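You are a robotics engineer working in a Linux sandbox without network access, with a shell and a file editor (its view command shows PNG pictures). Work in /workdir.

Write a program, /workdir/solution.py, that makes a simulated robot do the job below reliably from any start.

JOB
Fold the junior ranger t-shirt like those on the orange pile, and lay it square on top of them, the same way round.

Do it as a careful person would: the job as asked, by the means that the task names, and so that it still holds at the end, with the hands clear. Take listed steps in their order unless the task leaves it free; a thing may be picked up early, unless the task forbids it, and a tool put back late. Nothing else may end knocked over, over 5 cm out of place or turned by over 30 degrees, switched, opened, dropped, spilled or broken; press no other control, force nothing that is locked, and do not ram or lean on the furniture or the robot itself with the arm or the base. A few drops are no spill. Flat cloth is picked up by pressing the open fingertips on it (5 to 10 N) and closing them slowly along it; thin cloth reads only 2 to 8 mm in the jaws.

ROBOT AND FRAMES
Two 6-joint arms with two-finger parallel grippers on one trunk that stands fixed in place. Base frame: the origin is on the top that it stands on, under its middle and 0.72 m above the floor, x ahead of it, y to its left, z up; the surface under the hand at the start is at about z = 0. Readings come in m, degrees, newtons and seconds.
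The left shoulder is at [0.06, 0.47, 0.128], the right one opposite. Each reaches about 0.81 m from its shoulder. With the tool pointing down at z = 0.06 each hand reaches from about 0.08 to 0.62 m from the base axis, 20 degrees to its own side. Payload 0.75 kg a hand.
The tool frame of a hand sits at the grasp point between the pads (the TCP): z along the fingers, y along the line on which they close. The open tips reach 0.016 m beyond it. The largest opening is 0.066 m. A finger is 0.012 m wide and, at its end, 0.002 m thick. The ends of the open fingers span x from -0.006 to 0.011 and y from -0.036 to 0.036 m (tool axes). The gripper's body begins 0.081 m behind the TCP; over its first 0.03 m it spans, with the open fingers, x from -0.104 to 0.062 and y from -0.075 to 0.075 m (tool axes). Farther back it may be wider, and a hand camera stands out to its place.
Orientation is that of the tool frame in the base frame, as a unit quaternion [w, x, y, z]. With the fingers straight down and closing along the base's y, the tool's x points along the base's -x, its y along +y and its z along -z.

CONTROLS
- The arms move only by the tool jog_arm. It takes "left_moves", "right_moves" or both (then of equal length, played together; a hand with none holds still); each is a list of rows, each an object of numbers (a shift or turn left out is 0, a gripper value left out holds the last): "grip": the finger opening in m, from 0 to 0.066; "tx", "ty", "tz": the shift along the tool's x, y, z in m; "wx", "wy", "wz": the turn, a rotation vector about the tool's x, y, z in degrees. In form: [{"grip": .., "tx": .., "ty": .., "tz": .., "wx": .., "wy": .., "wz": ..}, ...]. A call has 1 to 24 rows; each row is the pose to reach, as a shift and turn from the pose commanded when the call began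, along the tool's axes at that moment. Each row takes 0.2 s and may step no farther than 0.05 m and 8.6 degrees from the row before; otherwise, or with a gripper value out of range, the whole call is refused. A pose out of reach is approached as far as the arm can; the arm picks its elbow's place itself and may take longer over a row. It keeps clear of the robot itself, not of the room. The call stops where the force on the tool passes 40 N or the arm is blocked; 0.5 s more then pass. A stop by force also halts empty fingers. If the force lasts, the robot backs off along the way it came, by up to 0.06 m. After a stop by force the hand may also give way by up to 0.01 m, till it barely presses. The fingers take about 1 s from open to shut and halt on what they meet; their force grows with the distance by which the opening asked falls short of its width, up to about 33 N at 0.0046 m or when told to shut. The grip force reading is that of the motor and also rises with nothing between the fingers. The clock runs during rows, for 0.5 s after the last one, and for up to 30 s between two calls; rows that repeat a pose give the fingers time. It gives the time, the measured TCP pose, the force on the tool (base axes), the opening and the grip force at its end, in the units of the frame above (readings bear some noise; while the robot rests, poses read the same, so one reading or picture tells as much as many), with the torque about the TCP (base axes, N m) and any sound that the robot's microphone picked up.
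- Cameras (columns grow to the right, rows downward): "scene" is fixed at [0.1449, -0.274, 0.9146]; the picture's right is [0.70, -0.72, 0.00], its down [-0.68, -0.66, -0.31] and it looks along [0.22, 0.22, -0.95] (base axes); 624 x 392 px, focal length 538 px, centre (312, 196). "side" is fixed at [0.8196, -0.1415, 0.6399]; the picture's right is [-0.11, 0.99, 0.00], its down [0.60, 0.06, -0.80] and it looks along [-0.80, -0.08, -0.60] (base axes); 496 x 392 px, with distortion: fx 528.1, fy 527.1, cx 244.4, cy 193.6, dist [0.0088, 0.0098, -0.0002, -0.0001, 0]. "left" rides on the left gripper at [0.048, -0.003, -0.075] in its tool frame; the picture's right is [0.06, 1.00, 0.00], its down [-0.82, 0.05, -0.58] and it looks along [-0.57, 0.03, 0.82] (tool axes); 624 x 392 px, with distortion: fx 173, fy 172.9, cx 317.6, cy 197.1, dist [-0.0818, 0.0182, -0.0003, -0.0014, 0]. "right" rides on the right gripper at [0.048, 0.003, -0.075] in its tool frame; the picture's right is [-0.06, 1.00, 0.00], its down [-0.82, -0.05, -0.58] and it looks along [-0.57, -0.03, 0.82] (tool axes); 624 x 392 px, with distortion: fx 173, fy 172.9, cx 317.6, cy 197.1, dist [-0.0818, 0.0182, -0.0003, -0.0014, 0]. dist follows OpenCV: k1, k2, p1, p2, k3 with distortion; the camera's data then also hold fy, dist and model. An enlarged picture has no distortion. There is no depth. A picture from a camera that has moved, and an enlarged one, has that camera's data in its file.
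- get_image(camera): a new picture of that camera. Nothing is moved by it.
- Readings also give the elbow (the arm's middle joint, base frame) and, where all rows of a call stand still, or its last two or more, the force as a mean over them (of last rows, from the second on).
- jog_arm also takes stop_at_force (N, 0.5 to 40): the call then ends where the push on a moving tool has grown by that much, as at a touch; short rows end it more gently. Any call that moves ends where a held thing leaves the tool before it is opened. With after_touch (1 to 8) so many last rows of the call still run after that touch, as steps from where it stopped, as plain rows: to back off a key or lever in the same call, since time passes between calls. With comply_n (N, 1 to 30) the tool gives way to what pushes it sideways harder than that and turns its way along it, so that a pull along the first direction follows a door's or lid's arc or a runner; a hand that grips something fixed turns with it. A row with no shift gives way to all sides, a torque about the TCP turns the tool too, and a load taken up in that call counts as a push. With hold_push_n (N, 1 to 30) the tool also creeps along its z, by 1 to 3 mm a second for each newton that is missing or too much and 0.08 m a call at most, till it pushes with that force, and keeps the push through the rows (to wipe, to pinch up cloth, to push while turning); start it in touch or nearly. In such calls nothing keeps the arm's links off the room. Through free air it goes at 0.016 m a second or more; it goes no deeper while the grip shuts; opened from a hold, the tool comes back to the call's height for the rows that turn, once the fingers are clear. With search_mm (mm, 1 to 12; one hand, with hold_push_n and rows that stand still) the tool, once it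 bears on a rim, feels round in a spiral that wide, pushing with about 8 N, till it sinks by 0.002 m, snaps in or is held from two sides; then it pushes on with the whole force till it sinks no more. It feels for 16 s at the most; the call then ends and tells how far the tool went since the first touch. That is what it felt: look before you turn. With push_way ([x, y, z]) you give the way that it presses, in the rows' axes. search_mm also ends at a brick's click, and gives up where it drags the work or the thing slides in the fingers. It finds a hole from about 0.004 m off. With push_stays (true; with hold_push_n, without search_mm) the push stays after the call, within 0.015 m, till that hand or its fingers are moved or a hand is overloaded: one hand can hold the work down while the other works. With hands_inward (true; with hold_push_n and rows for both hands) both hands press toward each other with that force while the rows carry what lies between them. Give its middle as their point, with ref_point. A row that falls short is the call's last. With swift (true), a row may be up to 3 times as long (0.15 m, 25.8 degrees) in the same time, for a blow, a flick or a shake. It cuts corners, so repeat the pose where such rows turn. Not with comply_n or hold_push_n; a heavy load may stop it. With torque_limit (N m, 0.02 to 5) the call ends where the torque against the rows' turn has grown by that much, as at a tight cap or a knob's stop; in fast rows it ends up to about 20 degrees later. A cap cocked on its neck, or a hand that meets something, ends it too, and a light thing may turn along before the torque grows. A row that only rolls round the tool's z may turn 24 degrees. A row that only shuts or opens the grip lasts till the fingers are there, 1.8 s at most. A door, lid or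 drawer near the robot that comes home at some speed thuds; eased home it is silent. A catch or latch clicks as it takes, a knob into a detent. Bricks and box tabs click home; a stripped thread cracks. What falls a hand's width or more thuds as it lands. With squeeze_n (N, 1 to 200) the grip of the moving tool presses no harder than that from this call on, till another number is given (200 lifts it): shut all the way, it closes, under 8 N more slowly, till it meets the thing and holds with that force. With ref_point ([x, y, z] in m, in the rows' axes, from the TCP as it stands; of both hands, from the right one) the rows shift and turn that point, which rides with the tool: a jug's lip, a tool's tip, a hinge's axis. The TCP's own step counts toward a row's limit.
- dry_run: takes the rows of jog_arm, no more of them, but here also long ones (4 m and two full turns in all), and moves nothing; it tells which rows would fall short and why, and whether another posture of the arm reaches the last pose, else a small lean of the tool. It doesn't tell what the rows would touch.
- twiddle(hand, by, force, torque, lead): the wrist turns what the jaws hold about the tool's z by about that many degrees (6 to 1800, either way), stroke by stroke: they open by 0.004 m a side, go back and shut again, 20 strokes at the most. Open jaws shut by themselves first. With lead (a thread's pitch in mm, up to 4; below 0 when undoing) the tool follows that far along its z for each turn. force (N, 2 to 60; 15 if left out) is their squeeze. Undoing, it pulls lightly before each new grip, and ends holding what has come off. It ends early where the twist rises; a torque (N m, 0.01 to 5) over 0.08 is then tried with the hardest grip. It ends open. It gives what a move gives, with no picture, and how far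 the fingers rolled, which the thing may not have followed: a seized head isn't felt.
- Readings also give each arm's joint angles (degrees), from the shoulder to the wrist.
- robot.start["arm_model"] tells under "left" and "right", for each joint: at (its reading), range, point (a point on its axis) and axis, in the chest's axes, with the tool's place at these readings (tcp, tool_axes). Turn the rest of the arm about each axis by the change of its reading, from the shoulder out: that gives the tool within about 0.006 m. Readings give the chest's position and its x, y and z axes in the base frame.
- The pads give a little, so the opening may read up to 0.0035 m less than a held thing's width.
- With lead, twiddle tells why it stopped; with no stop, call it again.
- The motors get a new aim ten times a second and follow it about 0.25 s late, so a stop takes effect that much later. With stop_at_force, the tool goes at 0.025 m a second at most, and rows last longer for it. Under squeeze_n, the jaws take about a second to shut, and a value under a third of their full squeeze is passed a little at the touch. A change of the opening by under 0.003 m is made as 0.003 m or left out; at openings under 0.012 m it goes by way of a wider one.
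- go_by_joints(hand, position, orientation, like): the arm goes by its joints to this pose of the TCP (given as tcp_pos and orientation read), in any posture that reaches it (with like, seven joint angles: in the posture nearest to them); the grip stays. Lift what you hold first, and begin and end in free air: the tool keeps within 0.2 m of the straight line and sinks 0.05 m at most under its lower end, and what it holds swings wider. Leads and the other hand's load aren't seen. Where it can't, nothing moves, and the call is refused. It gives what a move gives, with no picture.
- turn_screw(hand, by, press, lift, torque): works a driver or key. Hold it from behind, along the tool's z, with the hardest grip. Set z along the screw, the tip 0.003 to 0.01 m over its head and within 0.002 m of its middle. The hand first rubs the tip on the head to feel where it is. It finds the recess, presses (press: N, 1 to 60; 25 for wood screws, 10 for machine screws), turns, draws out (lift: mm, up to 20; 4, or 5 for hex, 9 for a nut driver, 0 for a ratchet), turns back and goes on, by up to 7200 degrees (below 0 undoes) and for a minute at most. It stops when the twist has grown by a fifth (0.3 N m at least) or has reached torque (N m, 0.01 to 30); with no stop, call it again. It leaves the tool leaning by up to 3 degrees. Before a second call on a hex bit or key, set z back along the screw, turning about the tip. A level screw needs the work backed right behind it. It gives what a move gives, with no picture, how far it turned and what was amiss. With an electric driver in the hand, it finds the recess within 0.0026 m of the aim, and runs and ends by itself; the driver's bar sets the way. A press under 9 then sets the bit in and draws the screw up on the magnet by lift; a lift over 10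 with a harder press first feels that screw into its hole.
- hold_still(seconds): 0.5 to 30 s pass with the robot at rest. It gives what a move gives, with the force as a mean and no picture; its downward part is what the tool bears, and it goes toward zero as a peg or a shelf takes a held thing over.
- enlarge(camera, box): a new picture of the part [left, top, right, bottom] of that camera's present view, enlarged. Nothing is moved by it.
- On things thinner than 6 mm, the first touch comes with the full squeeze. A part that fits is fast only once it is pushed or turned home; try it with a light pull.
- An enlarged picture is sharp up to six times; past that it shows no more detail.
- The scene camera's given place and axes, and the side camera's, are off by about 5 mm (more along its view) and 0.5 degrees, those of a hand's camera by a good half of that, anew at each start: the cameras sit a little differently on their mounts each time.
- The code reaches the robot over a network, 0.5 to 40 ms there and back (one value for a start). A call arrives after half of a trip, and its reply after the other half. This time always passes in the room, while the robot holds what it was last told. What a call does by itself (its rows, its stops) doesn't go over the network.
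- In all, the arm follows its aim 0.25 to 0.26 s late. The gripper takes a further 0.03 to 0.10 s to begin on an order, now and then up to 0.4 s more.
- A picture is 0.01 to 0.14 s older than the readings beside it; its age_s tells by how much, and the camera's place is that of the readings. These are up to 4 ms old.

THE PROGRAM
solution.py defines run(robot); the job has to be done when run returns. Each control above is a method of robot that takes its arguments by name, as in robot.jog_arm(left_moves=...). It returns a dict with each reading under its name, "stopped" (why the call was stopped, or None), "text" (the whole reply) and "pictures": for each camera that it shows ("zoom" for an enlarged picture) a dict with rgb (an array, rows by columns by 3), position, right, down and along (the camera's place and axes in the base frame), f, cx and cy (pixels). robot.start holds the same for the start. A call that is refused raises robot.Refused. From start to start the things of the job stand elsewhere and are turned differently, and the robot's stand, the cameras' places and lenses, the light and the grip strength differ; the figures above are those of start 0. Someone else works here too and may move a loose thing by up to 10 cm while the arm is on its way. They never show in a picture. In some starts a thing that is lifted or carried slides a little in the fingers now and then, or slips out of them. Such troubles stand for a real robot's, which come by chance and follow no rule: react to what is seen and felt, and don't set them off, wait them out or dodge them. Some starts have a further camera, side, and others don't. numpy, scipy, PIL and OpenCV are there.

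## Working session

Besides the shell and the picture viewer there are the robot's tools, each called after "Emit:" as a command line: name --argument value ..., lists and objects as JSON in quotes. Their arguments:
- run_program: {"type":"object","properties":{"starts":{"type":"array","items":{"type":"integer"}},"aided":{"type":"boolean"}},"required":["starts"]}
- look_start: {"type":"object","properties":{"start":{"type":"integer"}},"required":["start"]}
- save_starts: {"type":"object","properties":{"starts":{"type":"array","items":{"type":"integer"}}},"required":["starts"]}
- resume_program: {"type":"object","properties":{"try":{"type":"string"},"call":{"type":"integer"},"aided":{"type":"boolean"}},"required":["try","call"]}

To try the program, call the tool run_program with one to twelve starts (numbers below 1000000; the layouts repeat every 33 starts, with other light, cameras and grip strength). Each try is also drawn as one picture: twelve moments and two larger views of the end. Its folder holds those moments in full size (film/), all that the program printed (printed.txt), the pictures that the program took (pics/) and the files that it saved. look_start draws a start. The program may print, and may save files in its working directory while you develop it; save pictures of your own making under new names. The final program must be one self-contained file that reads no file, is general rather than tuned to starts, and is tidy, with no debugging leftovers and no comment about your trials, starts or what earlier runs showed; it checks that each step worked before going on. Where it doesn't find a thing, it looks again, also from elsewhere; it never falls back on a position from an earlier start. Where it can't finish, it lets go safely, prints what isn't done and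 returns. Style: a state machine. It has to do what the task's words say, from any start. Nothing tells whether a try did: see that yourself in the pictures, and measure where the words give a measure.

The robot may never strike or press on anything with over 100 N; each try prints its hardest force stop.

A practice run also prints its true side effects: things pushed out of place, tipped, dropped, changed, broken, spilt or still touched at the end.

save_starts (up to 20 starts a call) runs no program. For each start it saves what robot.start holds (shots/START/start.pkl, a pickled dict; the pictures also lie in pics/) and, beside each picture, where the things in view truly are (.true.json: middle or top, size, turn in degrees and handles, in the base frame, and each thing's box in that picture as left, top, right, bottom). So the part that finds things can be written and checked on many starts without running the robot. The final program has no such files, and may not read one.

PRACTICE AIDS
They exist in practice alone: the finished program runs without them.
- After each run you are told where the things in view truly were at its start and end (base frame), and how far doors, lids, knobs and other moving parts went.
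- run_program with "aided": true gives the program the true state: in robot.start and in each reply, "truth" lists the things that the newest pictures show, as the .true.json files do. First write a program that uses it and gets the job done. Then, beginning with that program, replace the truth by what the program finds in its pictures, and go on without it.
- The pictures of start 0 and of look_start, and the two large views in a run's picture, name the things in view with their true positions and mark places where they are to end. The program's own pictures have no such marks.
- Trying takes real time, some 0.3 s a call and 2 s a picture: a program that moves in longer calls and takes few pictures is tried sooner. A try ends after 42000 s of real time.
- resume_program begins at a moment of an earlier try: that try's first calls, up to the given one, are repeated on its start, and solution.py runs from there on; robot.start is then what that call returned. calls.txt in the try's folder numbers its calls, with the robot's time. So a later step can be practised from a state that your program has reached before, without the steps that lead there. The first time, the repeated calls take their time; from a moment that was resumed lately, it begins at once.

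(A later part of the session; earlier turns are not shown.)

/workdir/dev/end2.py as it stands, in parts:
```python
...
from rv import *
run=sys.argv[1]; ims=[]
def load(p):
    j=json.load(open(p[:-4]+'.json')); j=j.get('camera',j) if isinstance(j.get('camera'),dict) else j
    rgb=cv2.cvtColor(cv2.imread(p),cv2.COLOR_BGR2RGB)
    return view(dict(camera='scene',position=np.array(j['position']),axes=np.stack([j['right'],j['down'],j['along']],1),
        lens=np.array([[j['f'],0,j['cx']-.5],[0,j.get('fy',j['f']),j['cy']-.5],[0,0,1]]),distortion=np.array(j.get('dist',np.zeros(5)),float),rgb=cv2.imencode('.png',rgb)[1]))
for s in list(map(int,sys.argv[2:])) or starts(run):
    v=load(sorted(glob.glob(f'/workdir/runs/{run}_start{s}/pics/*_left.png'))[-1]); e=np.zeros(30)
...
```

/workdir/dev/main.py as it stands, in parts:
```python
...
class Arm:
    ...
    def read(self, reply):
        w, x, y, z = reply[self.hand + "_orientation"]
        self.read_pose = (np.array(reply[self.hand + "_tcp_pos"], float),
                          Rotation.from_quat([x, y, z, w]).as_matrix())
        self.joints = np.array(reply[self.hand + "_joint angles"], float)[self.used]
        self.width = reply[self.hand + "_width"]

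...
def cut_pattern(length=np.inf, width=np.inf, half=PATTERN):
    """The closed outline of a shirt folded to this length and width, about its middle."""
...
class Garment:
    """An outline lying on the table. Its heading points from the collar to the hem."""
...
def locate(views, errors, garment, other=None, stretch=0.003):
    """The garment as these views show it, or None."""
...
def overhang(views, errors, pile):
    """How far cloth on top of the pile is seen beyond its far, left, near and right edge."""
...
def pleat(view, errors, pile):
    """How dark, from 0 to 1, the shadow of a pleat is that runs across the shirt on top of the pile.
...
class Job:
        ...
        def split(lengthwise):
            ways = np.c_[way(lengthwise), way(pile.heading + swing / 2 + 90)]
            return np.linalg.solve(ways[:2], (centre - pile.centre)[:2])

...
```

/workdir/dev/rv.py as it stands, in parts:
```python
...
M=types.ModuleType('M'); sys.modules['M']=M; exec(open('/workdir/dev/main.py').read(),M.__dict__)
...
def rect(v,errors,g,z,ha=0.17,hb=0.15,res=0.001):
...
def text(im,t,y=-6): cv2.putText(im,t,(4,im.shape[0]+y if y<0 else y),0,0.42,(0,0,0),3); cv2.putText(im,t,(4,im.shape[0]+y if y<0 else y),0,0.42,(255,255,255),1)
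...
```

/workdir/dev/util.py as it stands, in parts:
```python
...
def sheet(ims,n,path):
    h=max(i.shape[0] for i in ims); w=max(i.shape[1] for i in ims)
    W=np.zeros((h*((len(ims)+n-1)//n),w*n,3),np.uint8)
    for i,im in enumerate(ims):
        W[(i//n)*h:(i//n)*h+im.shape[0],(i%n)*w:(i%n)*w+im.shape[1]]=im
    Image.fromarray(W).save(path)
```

View /tmp/a.png

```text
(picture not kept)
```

```bash
cd /workdir/dev && cat > w23.py <<'EOF'
import json
from rv import *
exec(open('end2.py').read().split("run=sys.argv[1]; ims=[]")[1].split("for s in list")[0])
D='/workdir/runs/025_start146/pics/'; e=np.zeros(30); ims=[]
for n,t in (('067_left',.042),('089_scene',.063),('110_left',.063),('112_left',.063),('122_left',.063)):
    v=load(D+n+'.png'); g=M.locate([v],e,M.Garment(M.cut_pattern(.215,.175),t,M.WORK_SPOT if n<'12' else np.array([.27,.245,0]),0.),None,0.1)
    if g is not None:
        print(n,g.centre,round(g.heading,1),round(g.length,3),round(g.width,3),'pleat',round(float(M.pleat(v,e,M.replace(g,thickness=.042))),2))
        if n=='067_left': p=g
        else: print('   over',M.overhang([v],e,p))
    im=cv2.resize(v.rgb,None,fx=1.5,fy=1.5); text(im,n); ims.append(im)
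ims.append(cv2.resize(cv2.cvtColor(cv2.imread(sorted(glob.glob('/workdir/runs/025_start146/film/*'))[-1]),cv2.COLOR_BGR2RGB),ims[0].shape[1::-1]))
sheet(ims,2,'/tmp/a.png')
EOF
python3 w23.py; ls /workdir/runs/025_start146/film; tail -42 /workdir/runs/025_start146/calls.txt | cut -c1-160 | head -24
```

```text
067_left [0.28  0.124 0.   ] 17.1 0.22 0.176 pleat 0.08
089_scene [0.271 0.131 0.   ] 15.0 0.218 0.174 pleat 0.11
   over [-0.003  0.016  0.004 -0.005]
110_left [0.258 0.163 0.   ] 21.5 0.224 0.29 pleat 0.0
   over [-0.001 -0.067  0.005  0.021]
112_left [0.276 0.127 0.   ] 18.1 0.224 0.193 pleat 0.08
   over [0.001 0.013 0.003 0.01 ]
122_left [0.276 0.257 0.   ] -11.6 0.228 0.194 pleat 0.07
   over [ 0.065  0.16  -0.023 -0.086]
00_0s.png
01_14s.png
02_27s.png
03_43s.png
04_58s.png
05_69s.png
06_80s.png
07_89s.png
08_104s.png
09_122s.png
10_138s.png
11_161s.png
62 90.9 s jog_arm
63 92.9 s jog_arm
64 94.1 s jog_arm
65 96.8 s jog_arm
66 97.8 s jog_arm
67 100.8 s jog_arm
68 104.0 s jog_arm
69 105.3 s jog_arm
70 107.5 s jog_arm
71 110.1 s jog_arm
72 112.7 s jog_arm
73 114.8 s jog_arm
74 114.8 s get_image
75 116.8 s jog_arm
76 118.9 s jog_arm
77 122.0 s jog_arm
78 125.2 s jog_arm
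79 127.5 s jog_arm
80 128.5 s jog_arm
81 130.8 s jog_arm
82 131.8 s jog_arm
83 134.1 s jog_arm
84 135.2 s jog_arm
85 137.6 s jog_arm
```

View /tmp/a.png

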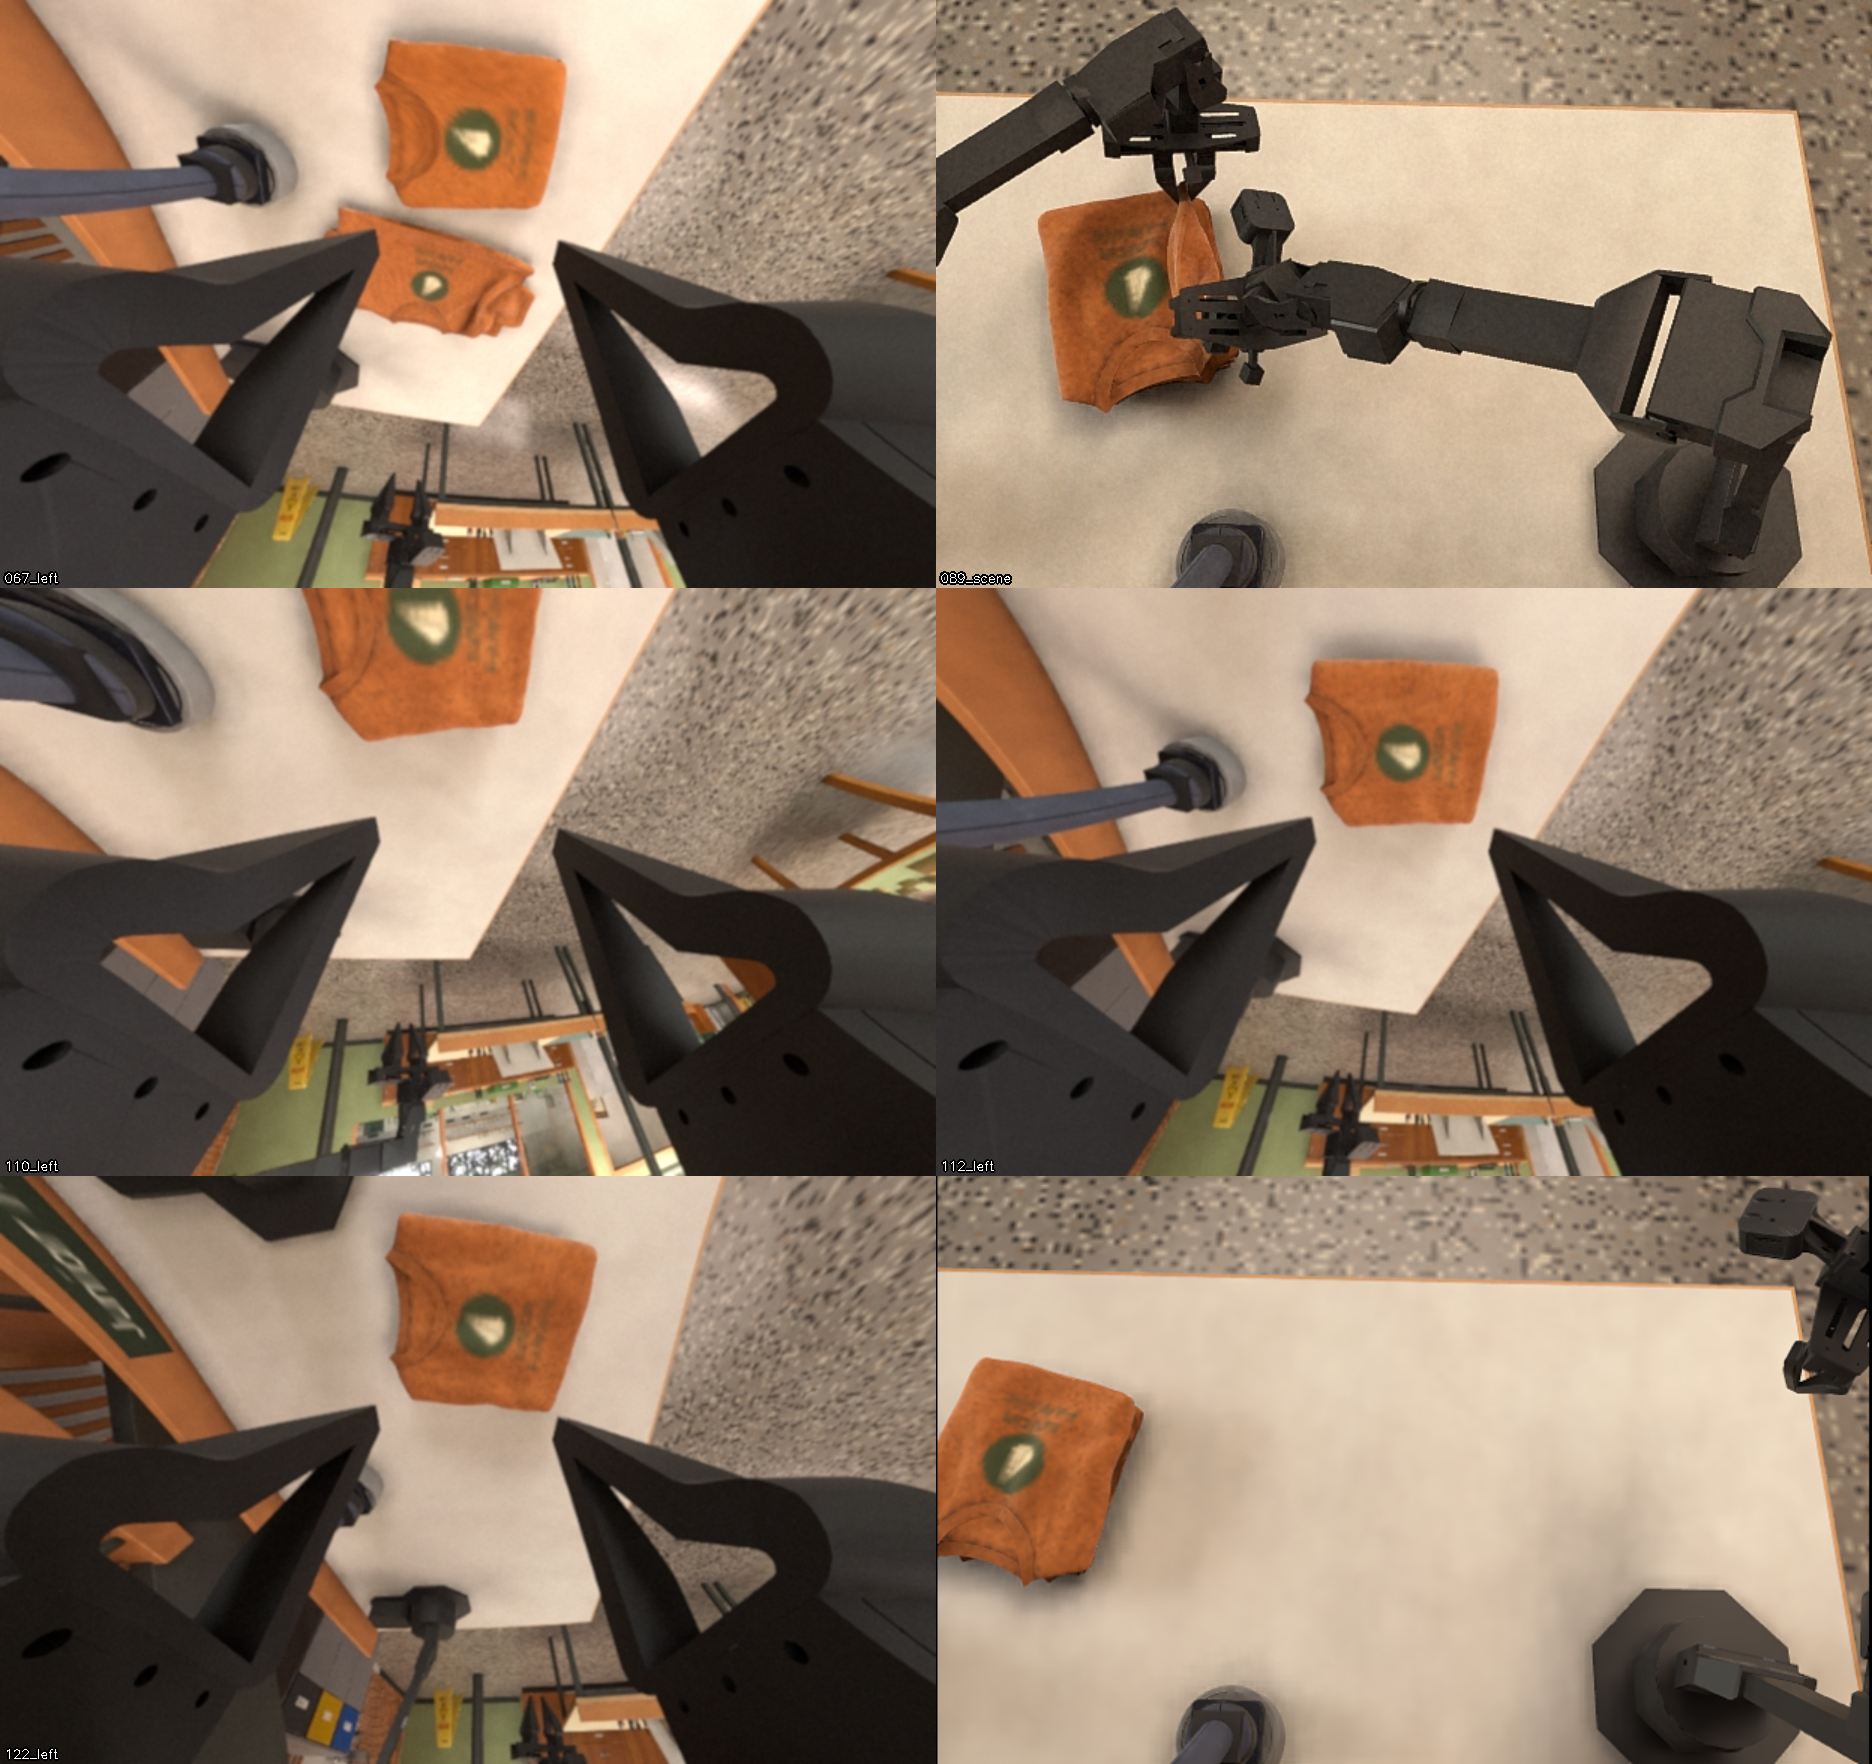

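Emit:
run_program --starts '[147,148,149,150,151,152,153,154,155,156,157,158]' --aided false

```text
start 147: the program ran to its end; ended at 164 s after 106 calls; force stops 0; side effects: none; picture: runs/026_start147/film.png
truly, at the start (base frame, m): orange t-shirt middle [0.264, -0.101, 0.002], its own corners (two of the hem, then the upper outer ends) [[0.525, -0.216, 0.002], [0.456, 0.11, 0.002], [0.099, 0.122, 0.003], [0.204, -0.372, 0.003]], the middle of its top edge [0.066, -0.143, 0.002], 100% lying open; folded orange t-shirt middle [0.29, 0.304, 0.031], turned 71.0 degrees; folded orange t-shirt middle [0.292, 0.298, 0.01], turned 69.0 degrees
truly, at the end (base frame, m): orange t-shirt middle [0.295, 0.287, 0.052], its own corners (two of the hem, then the upper outer ends) [[0.206, 0.306, 0.043], [0.21, 0.337, 0.043], [0.263, 0.235, 0.043], [0.281, 0.344, 0.051]], the middle of its top edge [0.189, 0.332, 0.045], 29% lying open; folded orange t-shirt middle [0.282, 0.289, 0.031], turned 69.0 degrees; folded orange t-shirt middle [0.284, 0.29, 0.01], turned 68.0 degrees
Done: the shirt lies folded on the pile.

start 148: the program ran to its end; ended at 220 s after 137 calls; force stops 0; side effects: none; picture: runs/026_start148/film.png
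truly, at the start (base frame, m): orange t-shirt middle [0.264, -0.101, 0.002], its own corners (two of the hem, then the upper outer ends) [[0.525, -0.216, 0.002], [0.456, 0.11, 0.002], [0.099, 0.122, 0.003], [0.204, -0.372, 0.003]], the middle of its top edge [0.066, -0.143, 0.002], 100% lying open; folded orange t-shirt middle [0.338, 0.371, 0.031], turned 71.0 degrees; folded orange t-shirt middle [0.34, 0.365, 0.01], turned 68.0 degrees
truly, at the end (base frame, m): orange t-shirt middle [0.338, 0.366, 0.053], its own corners (two of the hem, then the upper outer ends) [[0.237, 0.364, 0.044], [0.248, 0.425, 0.043], [0.292, 0.326, 0.043], [0.333, 0.416, 0.051]], the middle of its top edge [0.232, 0.403, 0.046], 27% lying open; folded orange t-shirt middle [0.332, 0.367, 0.031], turned 68.0 degrees; folded orange t-shirt middle [0.327, 0.367, 0.01], turned 68.0 degrees
Done: the shirt lies folded on the pile.

start 149: the program ran to its end; ended at 191 s after 129 calls; force stops 0; side effects: none; picture: runs/026_start149/film.png
truly, at the start (base frame, m): orange t-shirt middle [0.264, -0.101, 0.002], its own corners (two of the hem, then the upper outer ends) [[0.525, -0.216, 0.002], [0.456, 0.11, 0.002], [0.099, 0.122, 0.003], [0.204, -0.372, 0.003]], the middle of its top edge [0.066, -0.143, 0.002], 100% lying open; folded orange t-shirt middle [0.286, 0.334, 0.031], turned 99.0 degrees; folded orange t-shirt middle [0.287, 0.325, 0.01], turned 97.0 degrees
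truly, at the end (base frame, m): orange t-shirt middle [0.292, 0.329, 0.052], its own corners (two of the hem, then the upper outer ends) [[0.199, 0.3, 0.043], [0.198, 0.331, 0.043], [0.27, 0.279, 0.043], [0.265, 0.372, 0.055]], the middle of its top edge [0.18, 0.312, 0.044], 28% lying open; folded orange t-shirt middle [0.284, 0.328, 0.031], turned 96.0 degrees; folded orange t-shirt middle [0.275, 0.324, 0.01], turned 96.0 degrees
Done: the shirt lies folded on the pile.

start 150: the program ran to its end; ended at 206 s after 129 calls; force stops 0; side effects: none; picture: runs/026_start150/film.png
truly, at the start (base frame, m): orange t-shirt middle [0.264, -0.101, 0.002], its own corners (two of the hem, then the upper outer ends) [[0.525, -0.216, 0.002], [0.456, 0.11, 0.002], [0.099, 0.122, 0.003], [0.204, -0.372, 0.003]], the middle of its top edge [0.066, -0.143, 0.002], 100% lying open; folded orange t-shirt middle [0.371, 0.34, 0.031], turned 95.0 degrees; folded orange t-shirt middle [0.371, 0.334, 0.01], turned 92.0 degrees
truly, at the end (base frame, m): orange t-shirt middle [0.375, 0.331, 0.052], its own corners (two of the hem, then the upper outer ends) [[0.273, 0.306, 0.043], [0.279, 0.348, 0.043], [0.369, 0.283, 0.043], [0.344, 0.38, 0.051]], the middle of its top edge [0.262, 0.323, 0.047], 28% lying open; folded orange t-shirt middle [0.368, 0.329, 0.031], turned 91.0 degrees; folded orange t-shirt middle [0.359, 0.33, 0.01], turned 91.0 degrees
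Done: the shirt lies folded on the pile.

start 151: the program ran to its end; ended at 209 s after 135 calls; force stops 0; side effects: none; picture: runs/026_start151/film.png
truly, at the start (base frame, m): orange t-shirt middle [0.264, -0.101, 0.002], its own corners (two of the hem, then the upper outer ends) [[0.525, -0.216, 0.002], [0.456, 0.11, 0.002], [0.099, 0.122, 0.003], [0.204, -0.372, 0.003]], the middle of its top edge [0.066, -0.143, 0.002], 100% lying open; folded orange t-shirt middle [0.343, 0.284, 0.031], turned 111.0 degrees; folded orange t-shirt middle [0.346, 0.28, 0.01], turned 108.0 degrees
truly, at the end (base frame, m): orange t-shirt middle [0.342, 0.283, 0.053], its own corners (two of the hem, then the upper outer ends) [[0.256, 0.249, 0.043], [0.25, 0.269, 0.043], [0.34, 0.216, 0.043], [0.298, 0.32, 0.054]], the middle of its top edge [0.236, 0.246, 0.043], 28% lying open; folded orange t-shirt middle [0.339, 0.283, 0.031], turned 108.0 degrees; folded orange t-shirt middle [0.332, 0.278, 0.01], turned 107.0 degrees
Done: the shirt lies folded on the pile.

start 152: the program ran to its end; ended at 217 s after 133 calls; force stops 0; side effects: none; picture: runs/026_start152/film.png
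truly, at the start (base frame, m): orange t-shirt middle [0.264, -0.101, 0.002], its own corners (two of the hem, then the upper outer ends) [[0.525, -0.216, 0.002], [0.456, 0.11, 0.002], [0.099, 0.122, 0.003], [0.204, -0.372, 0.003]], the middle of its top edge [0.066, -0.143, 0.002], 100% lying open; folded orange t-shirt middle [0.306, 0.282, 0.031], turned 105.0 degrees; folded orange t-shirt middle [0.307, 0.273, 0.01], turned 103.0 degrees
truly, at the end (base frame, m): orange t-shirt middle [0.301, 0.283, 0.052], its own corners (two of the hem, then the upper outer ends) [[0.215, 0.245, 0.043], [0.193, 0.28, 0.043], [0.297, 0.227, 0.043], [0.264, 0.313, 0.051]], the middle of its top edge [0.191, 0.257, 0.048], 28% lying open; folded orange t-shirt middle [0.295, 0.278, 0.031], turned 103.0 degrees; folded orange t-shirt middle [0.288, 0.271, 0.01], turned 102.0 degrees
Done: the shirt lies folded on the pile.

start 153: the program ran to its end; ended at 215 s after 139 calls; force stops 0; side effects: none; picture: runs/026_start153/film.png
truly, at the start (base frame, m): orange t-shirt middle [0.264, -0.101, 0.002], its own corners (two of the hem, then the upper outer ends) [[0.525, -0.216, 0.002], [0.456, 0.11, 0.002], [0.099, 0.122, 0.003], [0.204, -0.372, 0.003]], the middle of its top edge [0.066, -0.143, 0.002], 100% lying open; folded orange t-shirt middle [0.38, 0.366, 0.031], turned 96.0 degrees; folded orange t-shirt middle [0.38, 0.359, 0.01], turned 94.0 degrees
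truly, at the end (base frame, m): orange t-shirt middle [0.386, 0.366, 0.052], its own corners (two of the hem, then the upper outer ends) [[0.294, 0.345, 0.043], [0.291, 0.378, 0.043], [0.36, 0.305, 0.043], [0.362, 0.415, 0.051]], the middle of its top edge [0.273, 0.358, 0.045], 27% lying open; folded orange t-shirt middle [0.377, 0.364, 0.031], turned 94.0 degrees; folded orange t-shirt middle [0.368, 0.362, 0.01], turned 93.0 degrees
Done: the shirt lies folded on the pile.

start 154: the program ran to its end; ended at 222 s after 142 calls; force stops 0; side effects: none; picture: runs/026_start154/film.png
truly, at the start (base frame, m): orange t-shirt middle [0.264, -0.101, 0.002], its own corners (two of the hem, then the upper outer ends) [[0.525, -0.216, 0.002], [0.456, 0.11, 0.002], [0.099, 0.122, 0.003], [0.204, -0.372, 0.003]], the middle of its top edge [0.066, -0.143, 0.002], 100% lying open; folded orange t-shirt middle [0.318, 0.295, 0.031], turned 104.0 degrees; folded orange t-shirt middle [0.319, 0.286, 0.01], turned 101.0 degrees
truly, at the end (base frame, m): orange t-shirt middle [0.326, 0.285, 0.052], its own corners (two of the hem, then the upper outer ends) [[0.239, 0.217, 0.047], [0.236, 0.272, 0.043], [0.317, 0.227, 0.043], [0.285, 0.318, 0.051]], the middle of its top edge [0.216, 0.261, 0.045], 28% lying open; folded orange t-shirt middle [0.318, 0.282, 0.031], turned 102.0 degrees; folded orange t-shirt middle [0.31, 0.275, 0.01], turned 101.0 degrees
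Done: the shirt lies folded on the pile.

start 155: the program ran to its end; ended at 198 s after 129 calls; force stops 0; side effects: none; picture: runs/026_start155/film.png
truly, at the start (base frame, m): orange t-shirt middle [0.264, -0.101, 0.002], its own corners (two of the hem, then the upper outer ends) [[0.525, -0.216, 0.002], [0.456, 0.11, 0.002], [0.099, 0.122, 0.003], [0.204, -0.372, 0.003]], the middle of its top edge [0.066, -0.143, 0.002], 100% lying open; folded orange t-shirt middle [0.291, 0.358, 0.031], turned 81.0 degrees; folded orange t-shirt middle [0.292, 0.36, 0.01], turned 79.0 degrees
truly, at the end (base frame, m): orange t-shirt middle [0.293, 0.34, 0.052], its own corners (two of the hem, then the upper outer ends) [[0.215, 0.336, 0.043], [0.208, 0.36, 0.043], [0.252, 0.285, 0.043], [0.281, 0.387, 0.051]], the middle of its top edge [0.174, 0.366, 0.043], 29% lying open; folded orange t-shirt middle [0.283, 0.346, 0.031], turned 78.0 degrees; folded orange t-shirt middle [0.279, 0.352, 0.01], turned 78.0 degrees
Done: the shirt lies folded on the pile.

start 156: the program ran to its end; ended at 202 s after 131 calls; force stops 0; side effects: none; picture: runs/026_start156/film.png
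truly, at the start (base frame, m): orange t-shirt middle [0.264, -0.101, 0.002], its own corners (two of the hem, then the upper outer ends) [[0.525, -0.216, 0.002], [0.456, 0.11, 0.002], [0.099, 0.122, 0.003], [0.204, -0.372, 0.003]], the middle of its top edge [0.066, -0.143, 0.002], 100% lying open; folded orange t-shirt middle [0.36, 0.348, 0.031], turned 68.0 degrees; folded orange t-shirt middle [0.362, 0.339, 0.01], turned 65.0 degrees
truly, at the end (base frame, m): orange t-shirt middle [0.366, 0.337, 0.052], its own corners (two of the hem, then the upper outer ends) [[0.286, 0.362, 0.043], [0.298, 0.396, 0.043], [0.33, 0.301, 0.043], [0.355, 0.395, 0.052]], the middle of its top edge [0.258, 0.39, 0.043], 30% lying open; folded orange t-shirt middle [0.35, 0.341, 0.031], turned 64.0 degrees; folded orange t-shirt middle [0.347, 0.34, 0.01], turned 64.0 degrees
Done: the shirt lies folded on the pile.

start 157: the program ran to its end; ended at 202 s after 134 calls; force stops 0; side effects: none; picture: runs/026_start157/film.png
truly, at the start (base frame, m): orange t-shirt middle [0.264, -0.101, 0.002], its own corners (two of the hem, then the upper outer ends) [[0.525, -0.216, 0.002], [0.456, 0.11, 0.002], [0.099, 0.122, 0.003], [0.204, -0.372, 0.003]], the middle of its top edge [0.066, -0.143, 0.002], 100% lying open; folded orange t-shirt middle [0.309, 0.281, 0.031], turned 101.0 degrees; folded orange t-shirt middle [0.309, 0.272, 0.01], turned 98.0 degrees
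truly, at the end (base frame, m): orange t-shirt middle [0.32, 0.281, 0.052], its own corners (two of the hem, then the upper outer ends) [[0.222, 0.244, 0.043], [0.228, 0.268, 0.043], [0.307, 0.218, 0.043], [0.3, 0.33, 0.051]], the middle of its top edge [0.206, 0.265, 0.046], 27% lying open; folded orange t-shirt middle [0.306, 0.277, 0.031], turned 98.0 degrees; folded orange t-shirt middle [0.297, 0.271, 0.01], turned 98.0 degrees
Done: the shirt lies folded on the pile.

start 158: the program ran to its end; ended at 211 s after 133 calls; force stops 0; side effects: none; picture: runs/026_start158/film.png
truly, at the start (base frame, m): orange t-shirt middle [0.264, -0.101, 0.002], its own corners (two of the hem, then the upper outer ends) [[0.525, -0.216, 0.002], [0.456, 0.11, 0.002], [0.099, 0.122, 0.003], [0.204, -0.372, 0.003]], the middle of its top edge [0.066, -0.143, 0.002], 100% lying open; folded orange t-shirt middle [0.31, 0.275, 0.031], turned 112.0 degrees; folded orange t-shirt middle [0.313, 0.272, 0.01], turned 110.0 degrees
truly, at the end (base frame, m): orange t-shirt middle [0.315, 0.275, 0.052], its own corners (two of the hem, then the upper outer ends) [[0.234, 0.228, 0.043], [0.204, 0.265, 0.043], [0.308, 0.217, 0.043], [0.277, 0.311, 0.051]], the middle of its top edge [0.209, 0.236, 0.045], 28% lying open; folded orange t-shirt middle [0.308, 0.27, 0.031], turned 110.0 degrees; folded orange t-shirt middle [0.302, 0.269, 0.01], turned 109.0 degrees
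Done: the shirt lies folded on the pile.
```

```bash
cd /workdir/dev && python3 end2.py 026; for s in $(seq 147 158); do echo -n "$s:$(ls /workdir/runs/026_start$s/pics/*_scene.png | wc -l) "; done; echo; cmp /workdir/solution.py main_024.py && cmp /workdir/solution.py /workdir/runs/026_start158/solution.py && echo "solution.py is the file that was run"; grep -nE "open\(|truth|pickle|aided|imwrite|print\(" /workdir/solution.py; awk 'length>120' /workdir/solution.py | wc -l
```

```text
147 233 x 196
148 226 x 191
149 222 x 192
150 221 x 188
151 226 x 186
152 228 x 192
153 230 x 187
154 229 x 189
155 231 x 193
156 235 x 195
157 233 x 191
158 231 x 191
147:8 148:8 149:8 150:8 151:8 152:8 153:8 154:8 155:8 156:8 157:8 158:8 
solution.py is the file that was run
1039:            print("Not done:", "; ".join(undone) + (f" ({reason})" if reason else ""))
1041:            print("Done: the shirt lies folded on the pile.")
0
```

View /tmp/a.png

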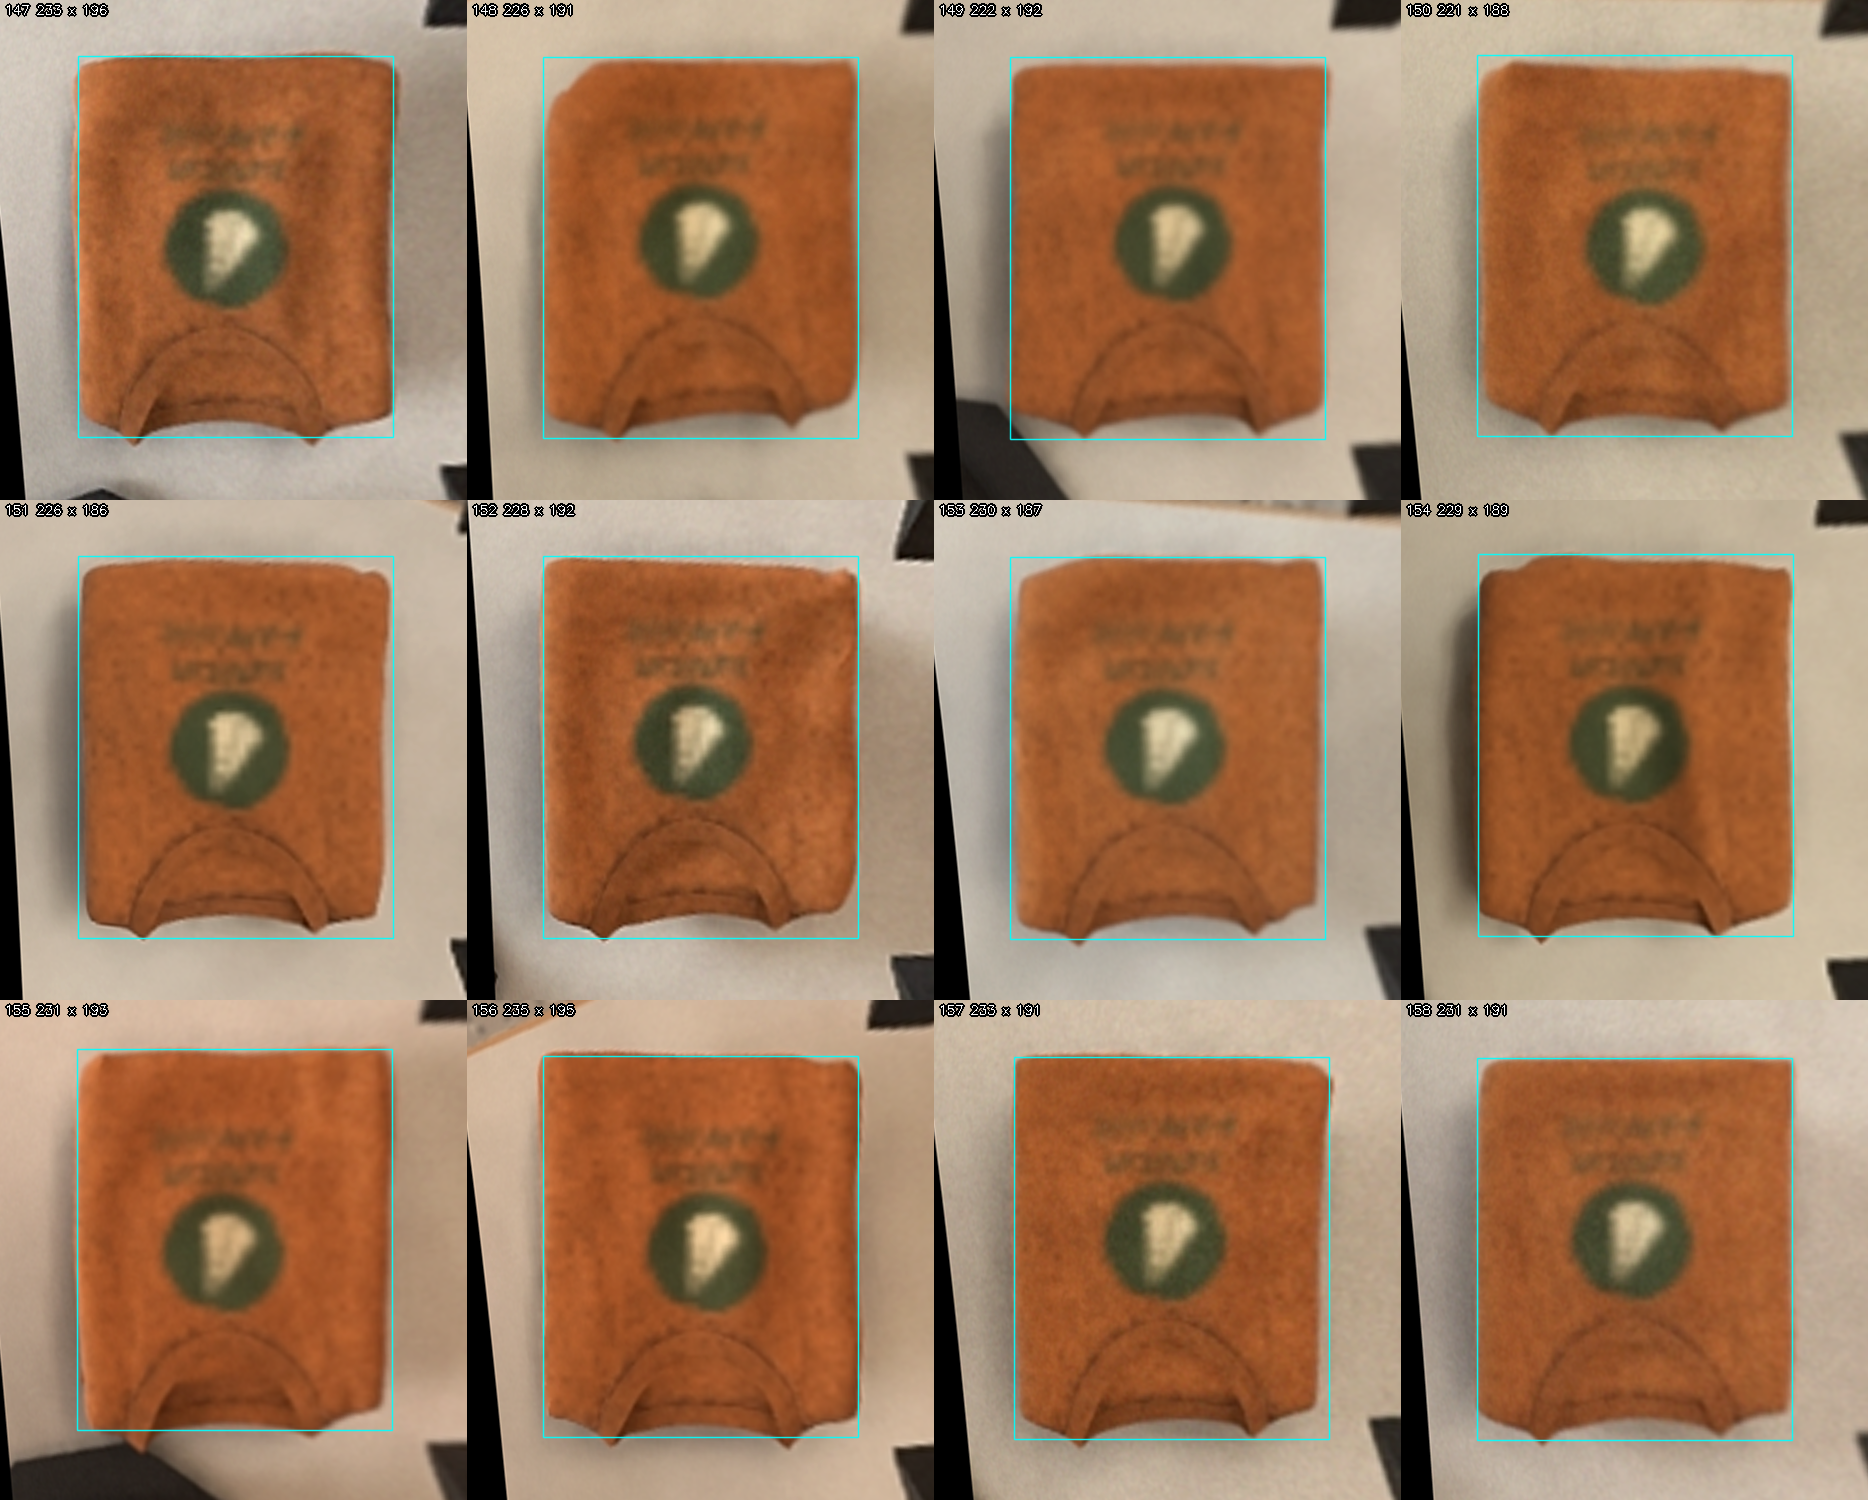

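```bash
cd /workdir/dev && for r in 024_start130 025_start142; do ls /workdir/runs/$r/pics/*_scene.png | xargs -n1 basename | tr '\n' ' '; echo; done; cat > w24.py <<'EOF'
import json
from rv import *
exec(open('end2.py').read().split("run=sys.argv[1]; ims=[]")[1].split("for s in list")[0])
ims=[]
for r in ('024_start130','025_start142'):
    for p in sorted(glob.glob(f'/workdir/runs/{r}/pics/*_scene.png'))[-2:]:
        v=load(p); g=M.Garment(M.cut_pattern(.215,.173),.042,M.WORK_SPOT-[.008,0,0],12.)
        im,to=rect(v,np.zeros(30),g,.063,0.17,0.16,0.0008); text(im,f'{r[-3:]} {p[-13:-4]} pleat {M.pleat(v,np.zeros(30),g):.2f}'); ims.append(im)
sheet(ims,4,'/tmp/a.png')
EOF
python3 w24.py
```

```text
000_scene.png 002_scene.png 012_scene.png 030_scene.png 047_scene.png 075_scene.png 083_scene.png 099_scene.png 108_scene.png 
000_scene.png 002_scene.png 012_scene.png 030_scene.png 047_scene.png 077_scene.png 085_scene.png 101_scene.png 110_scene.png 
```

View /tmp/a.png

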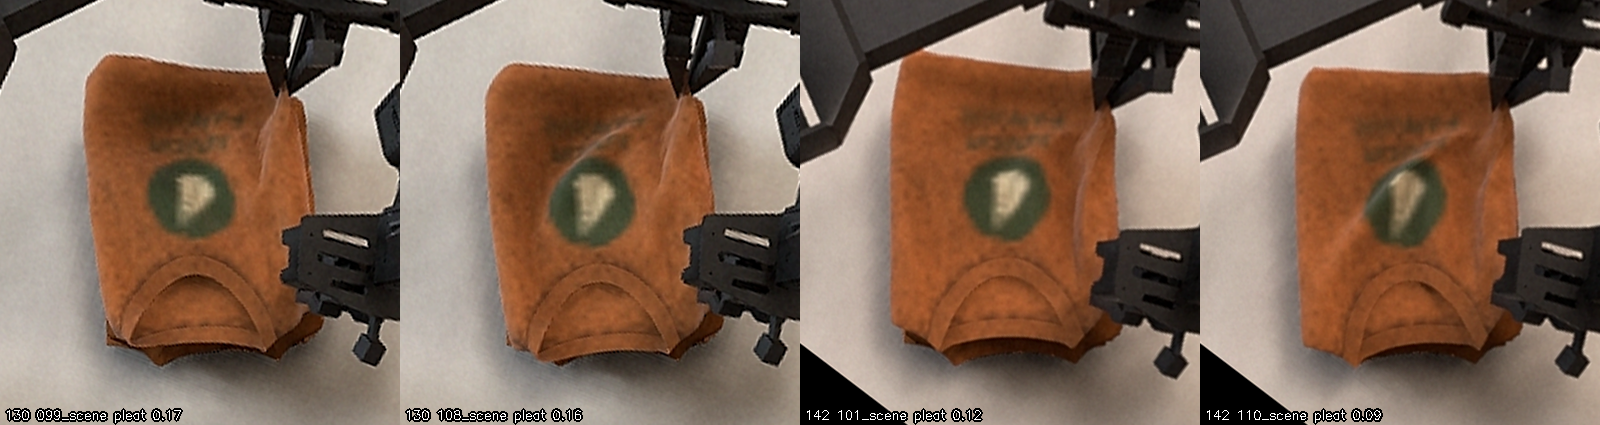

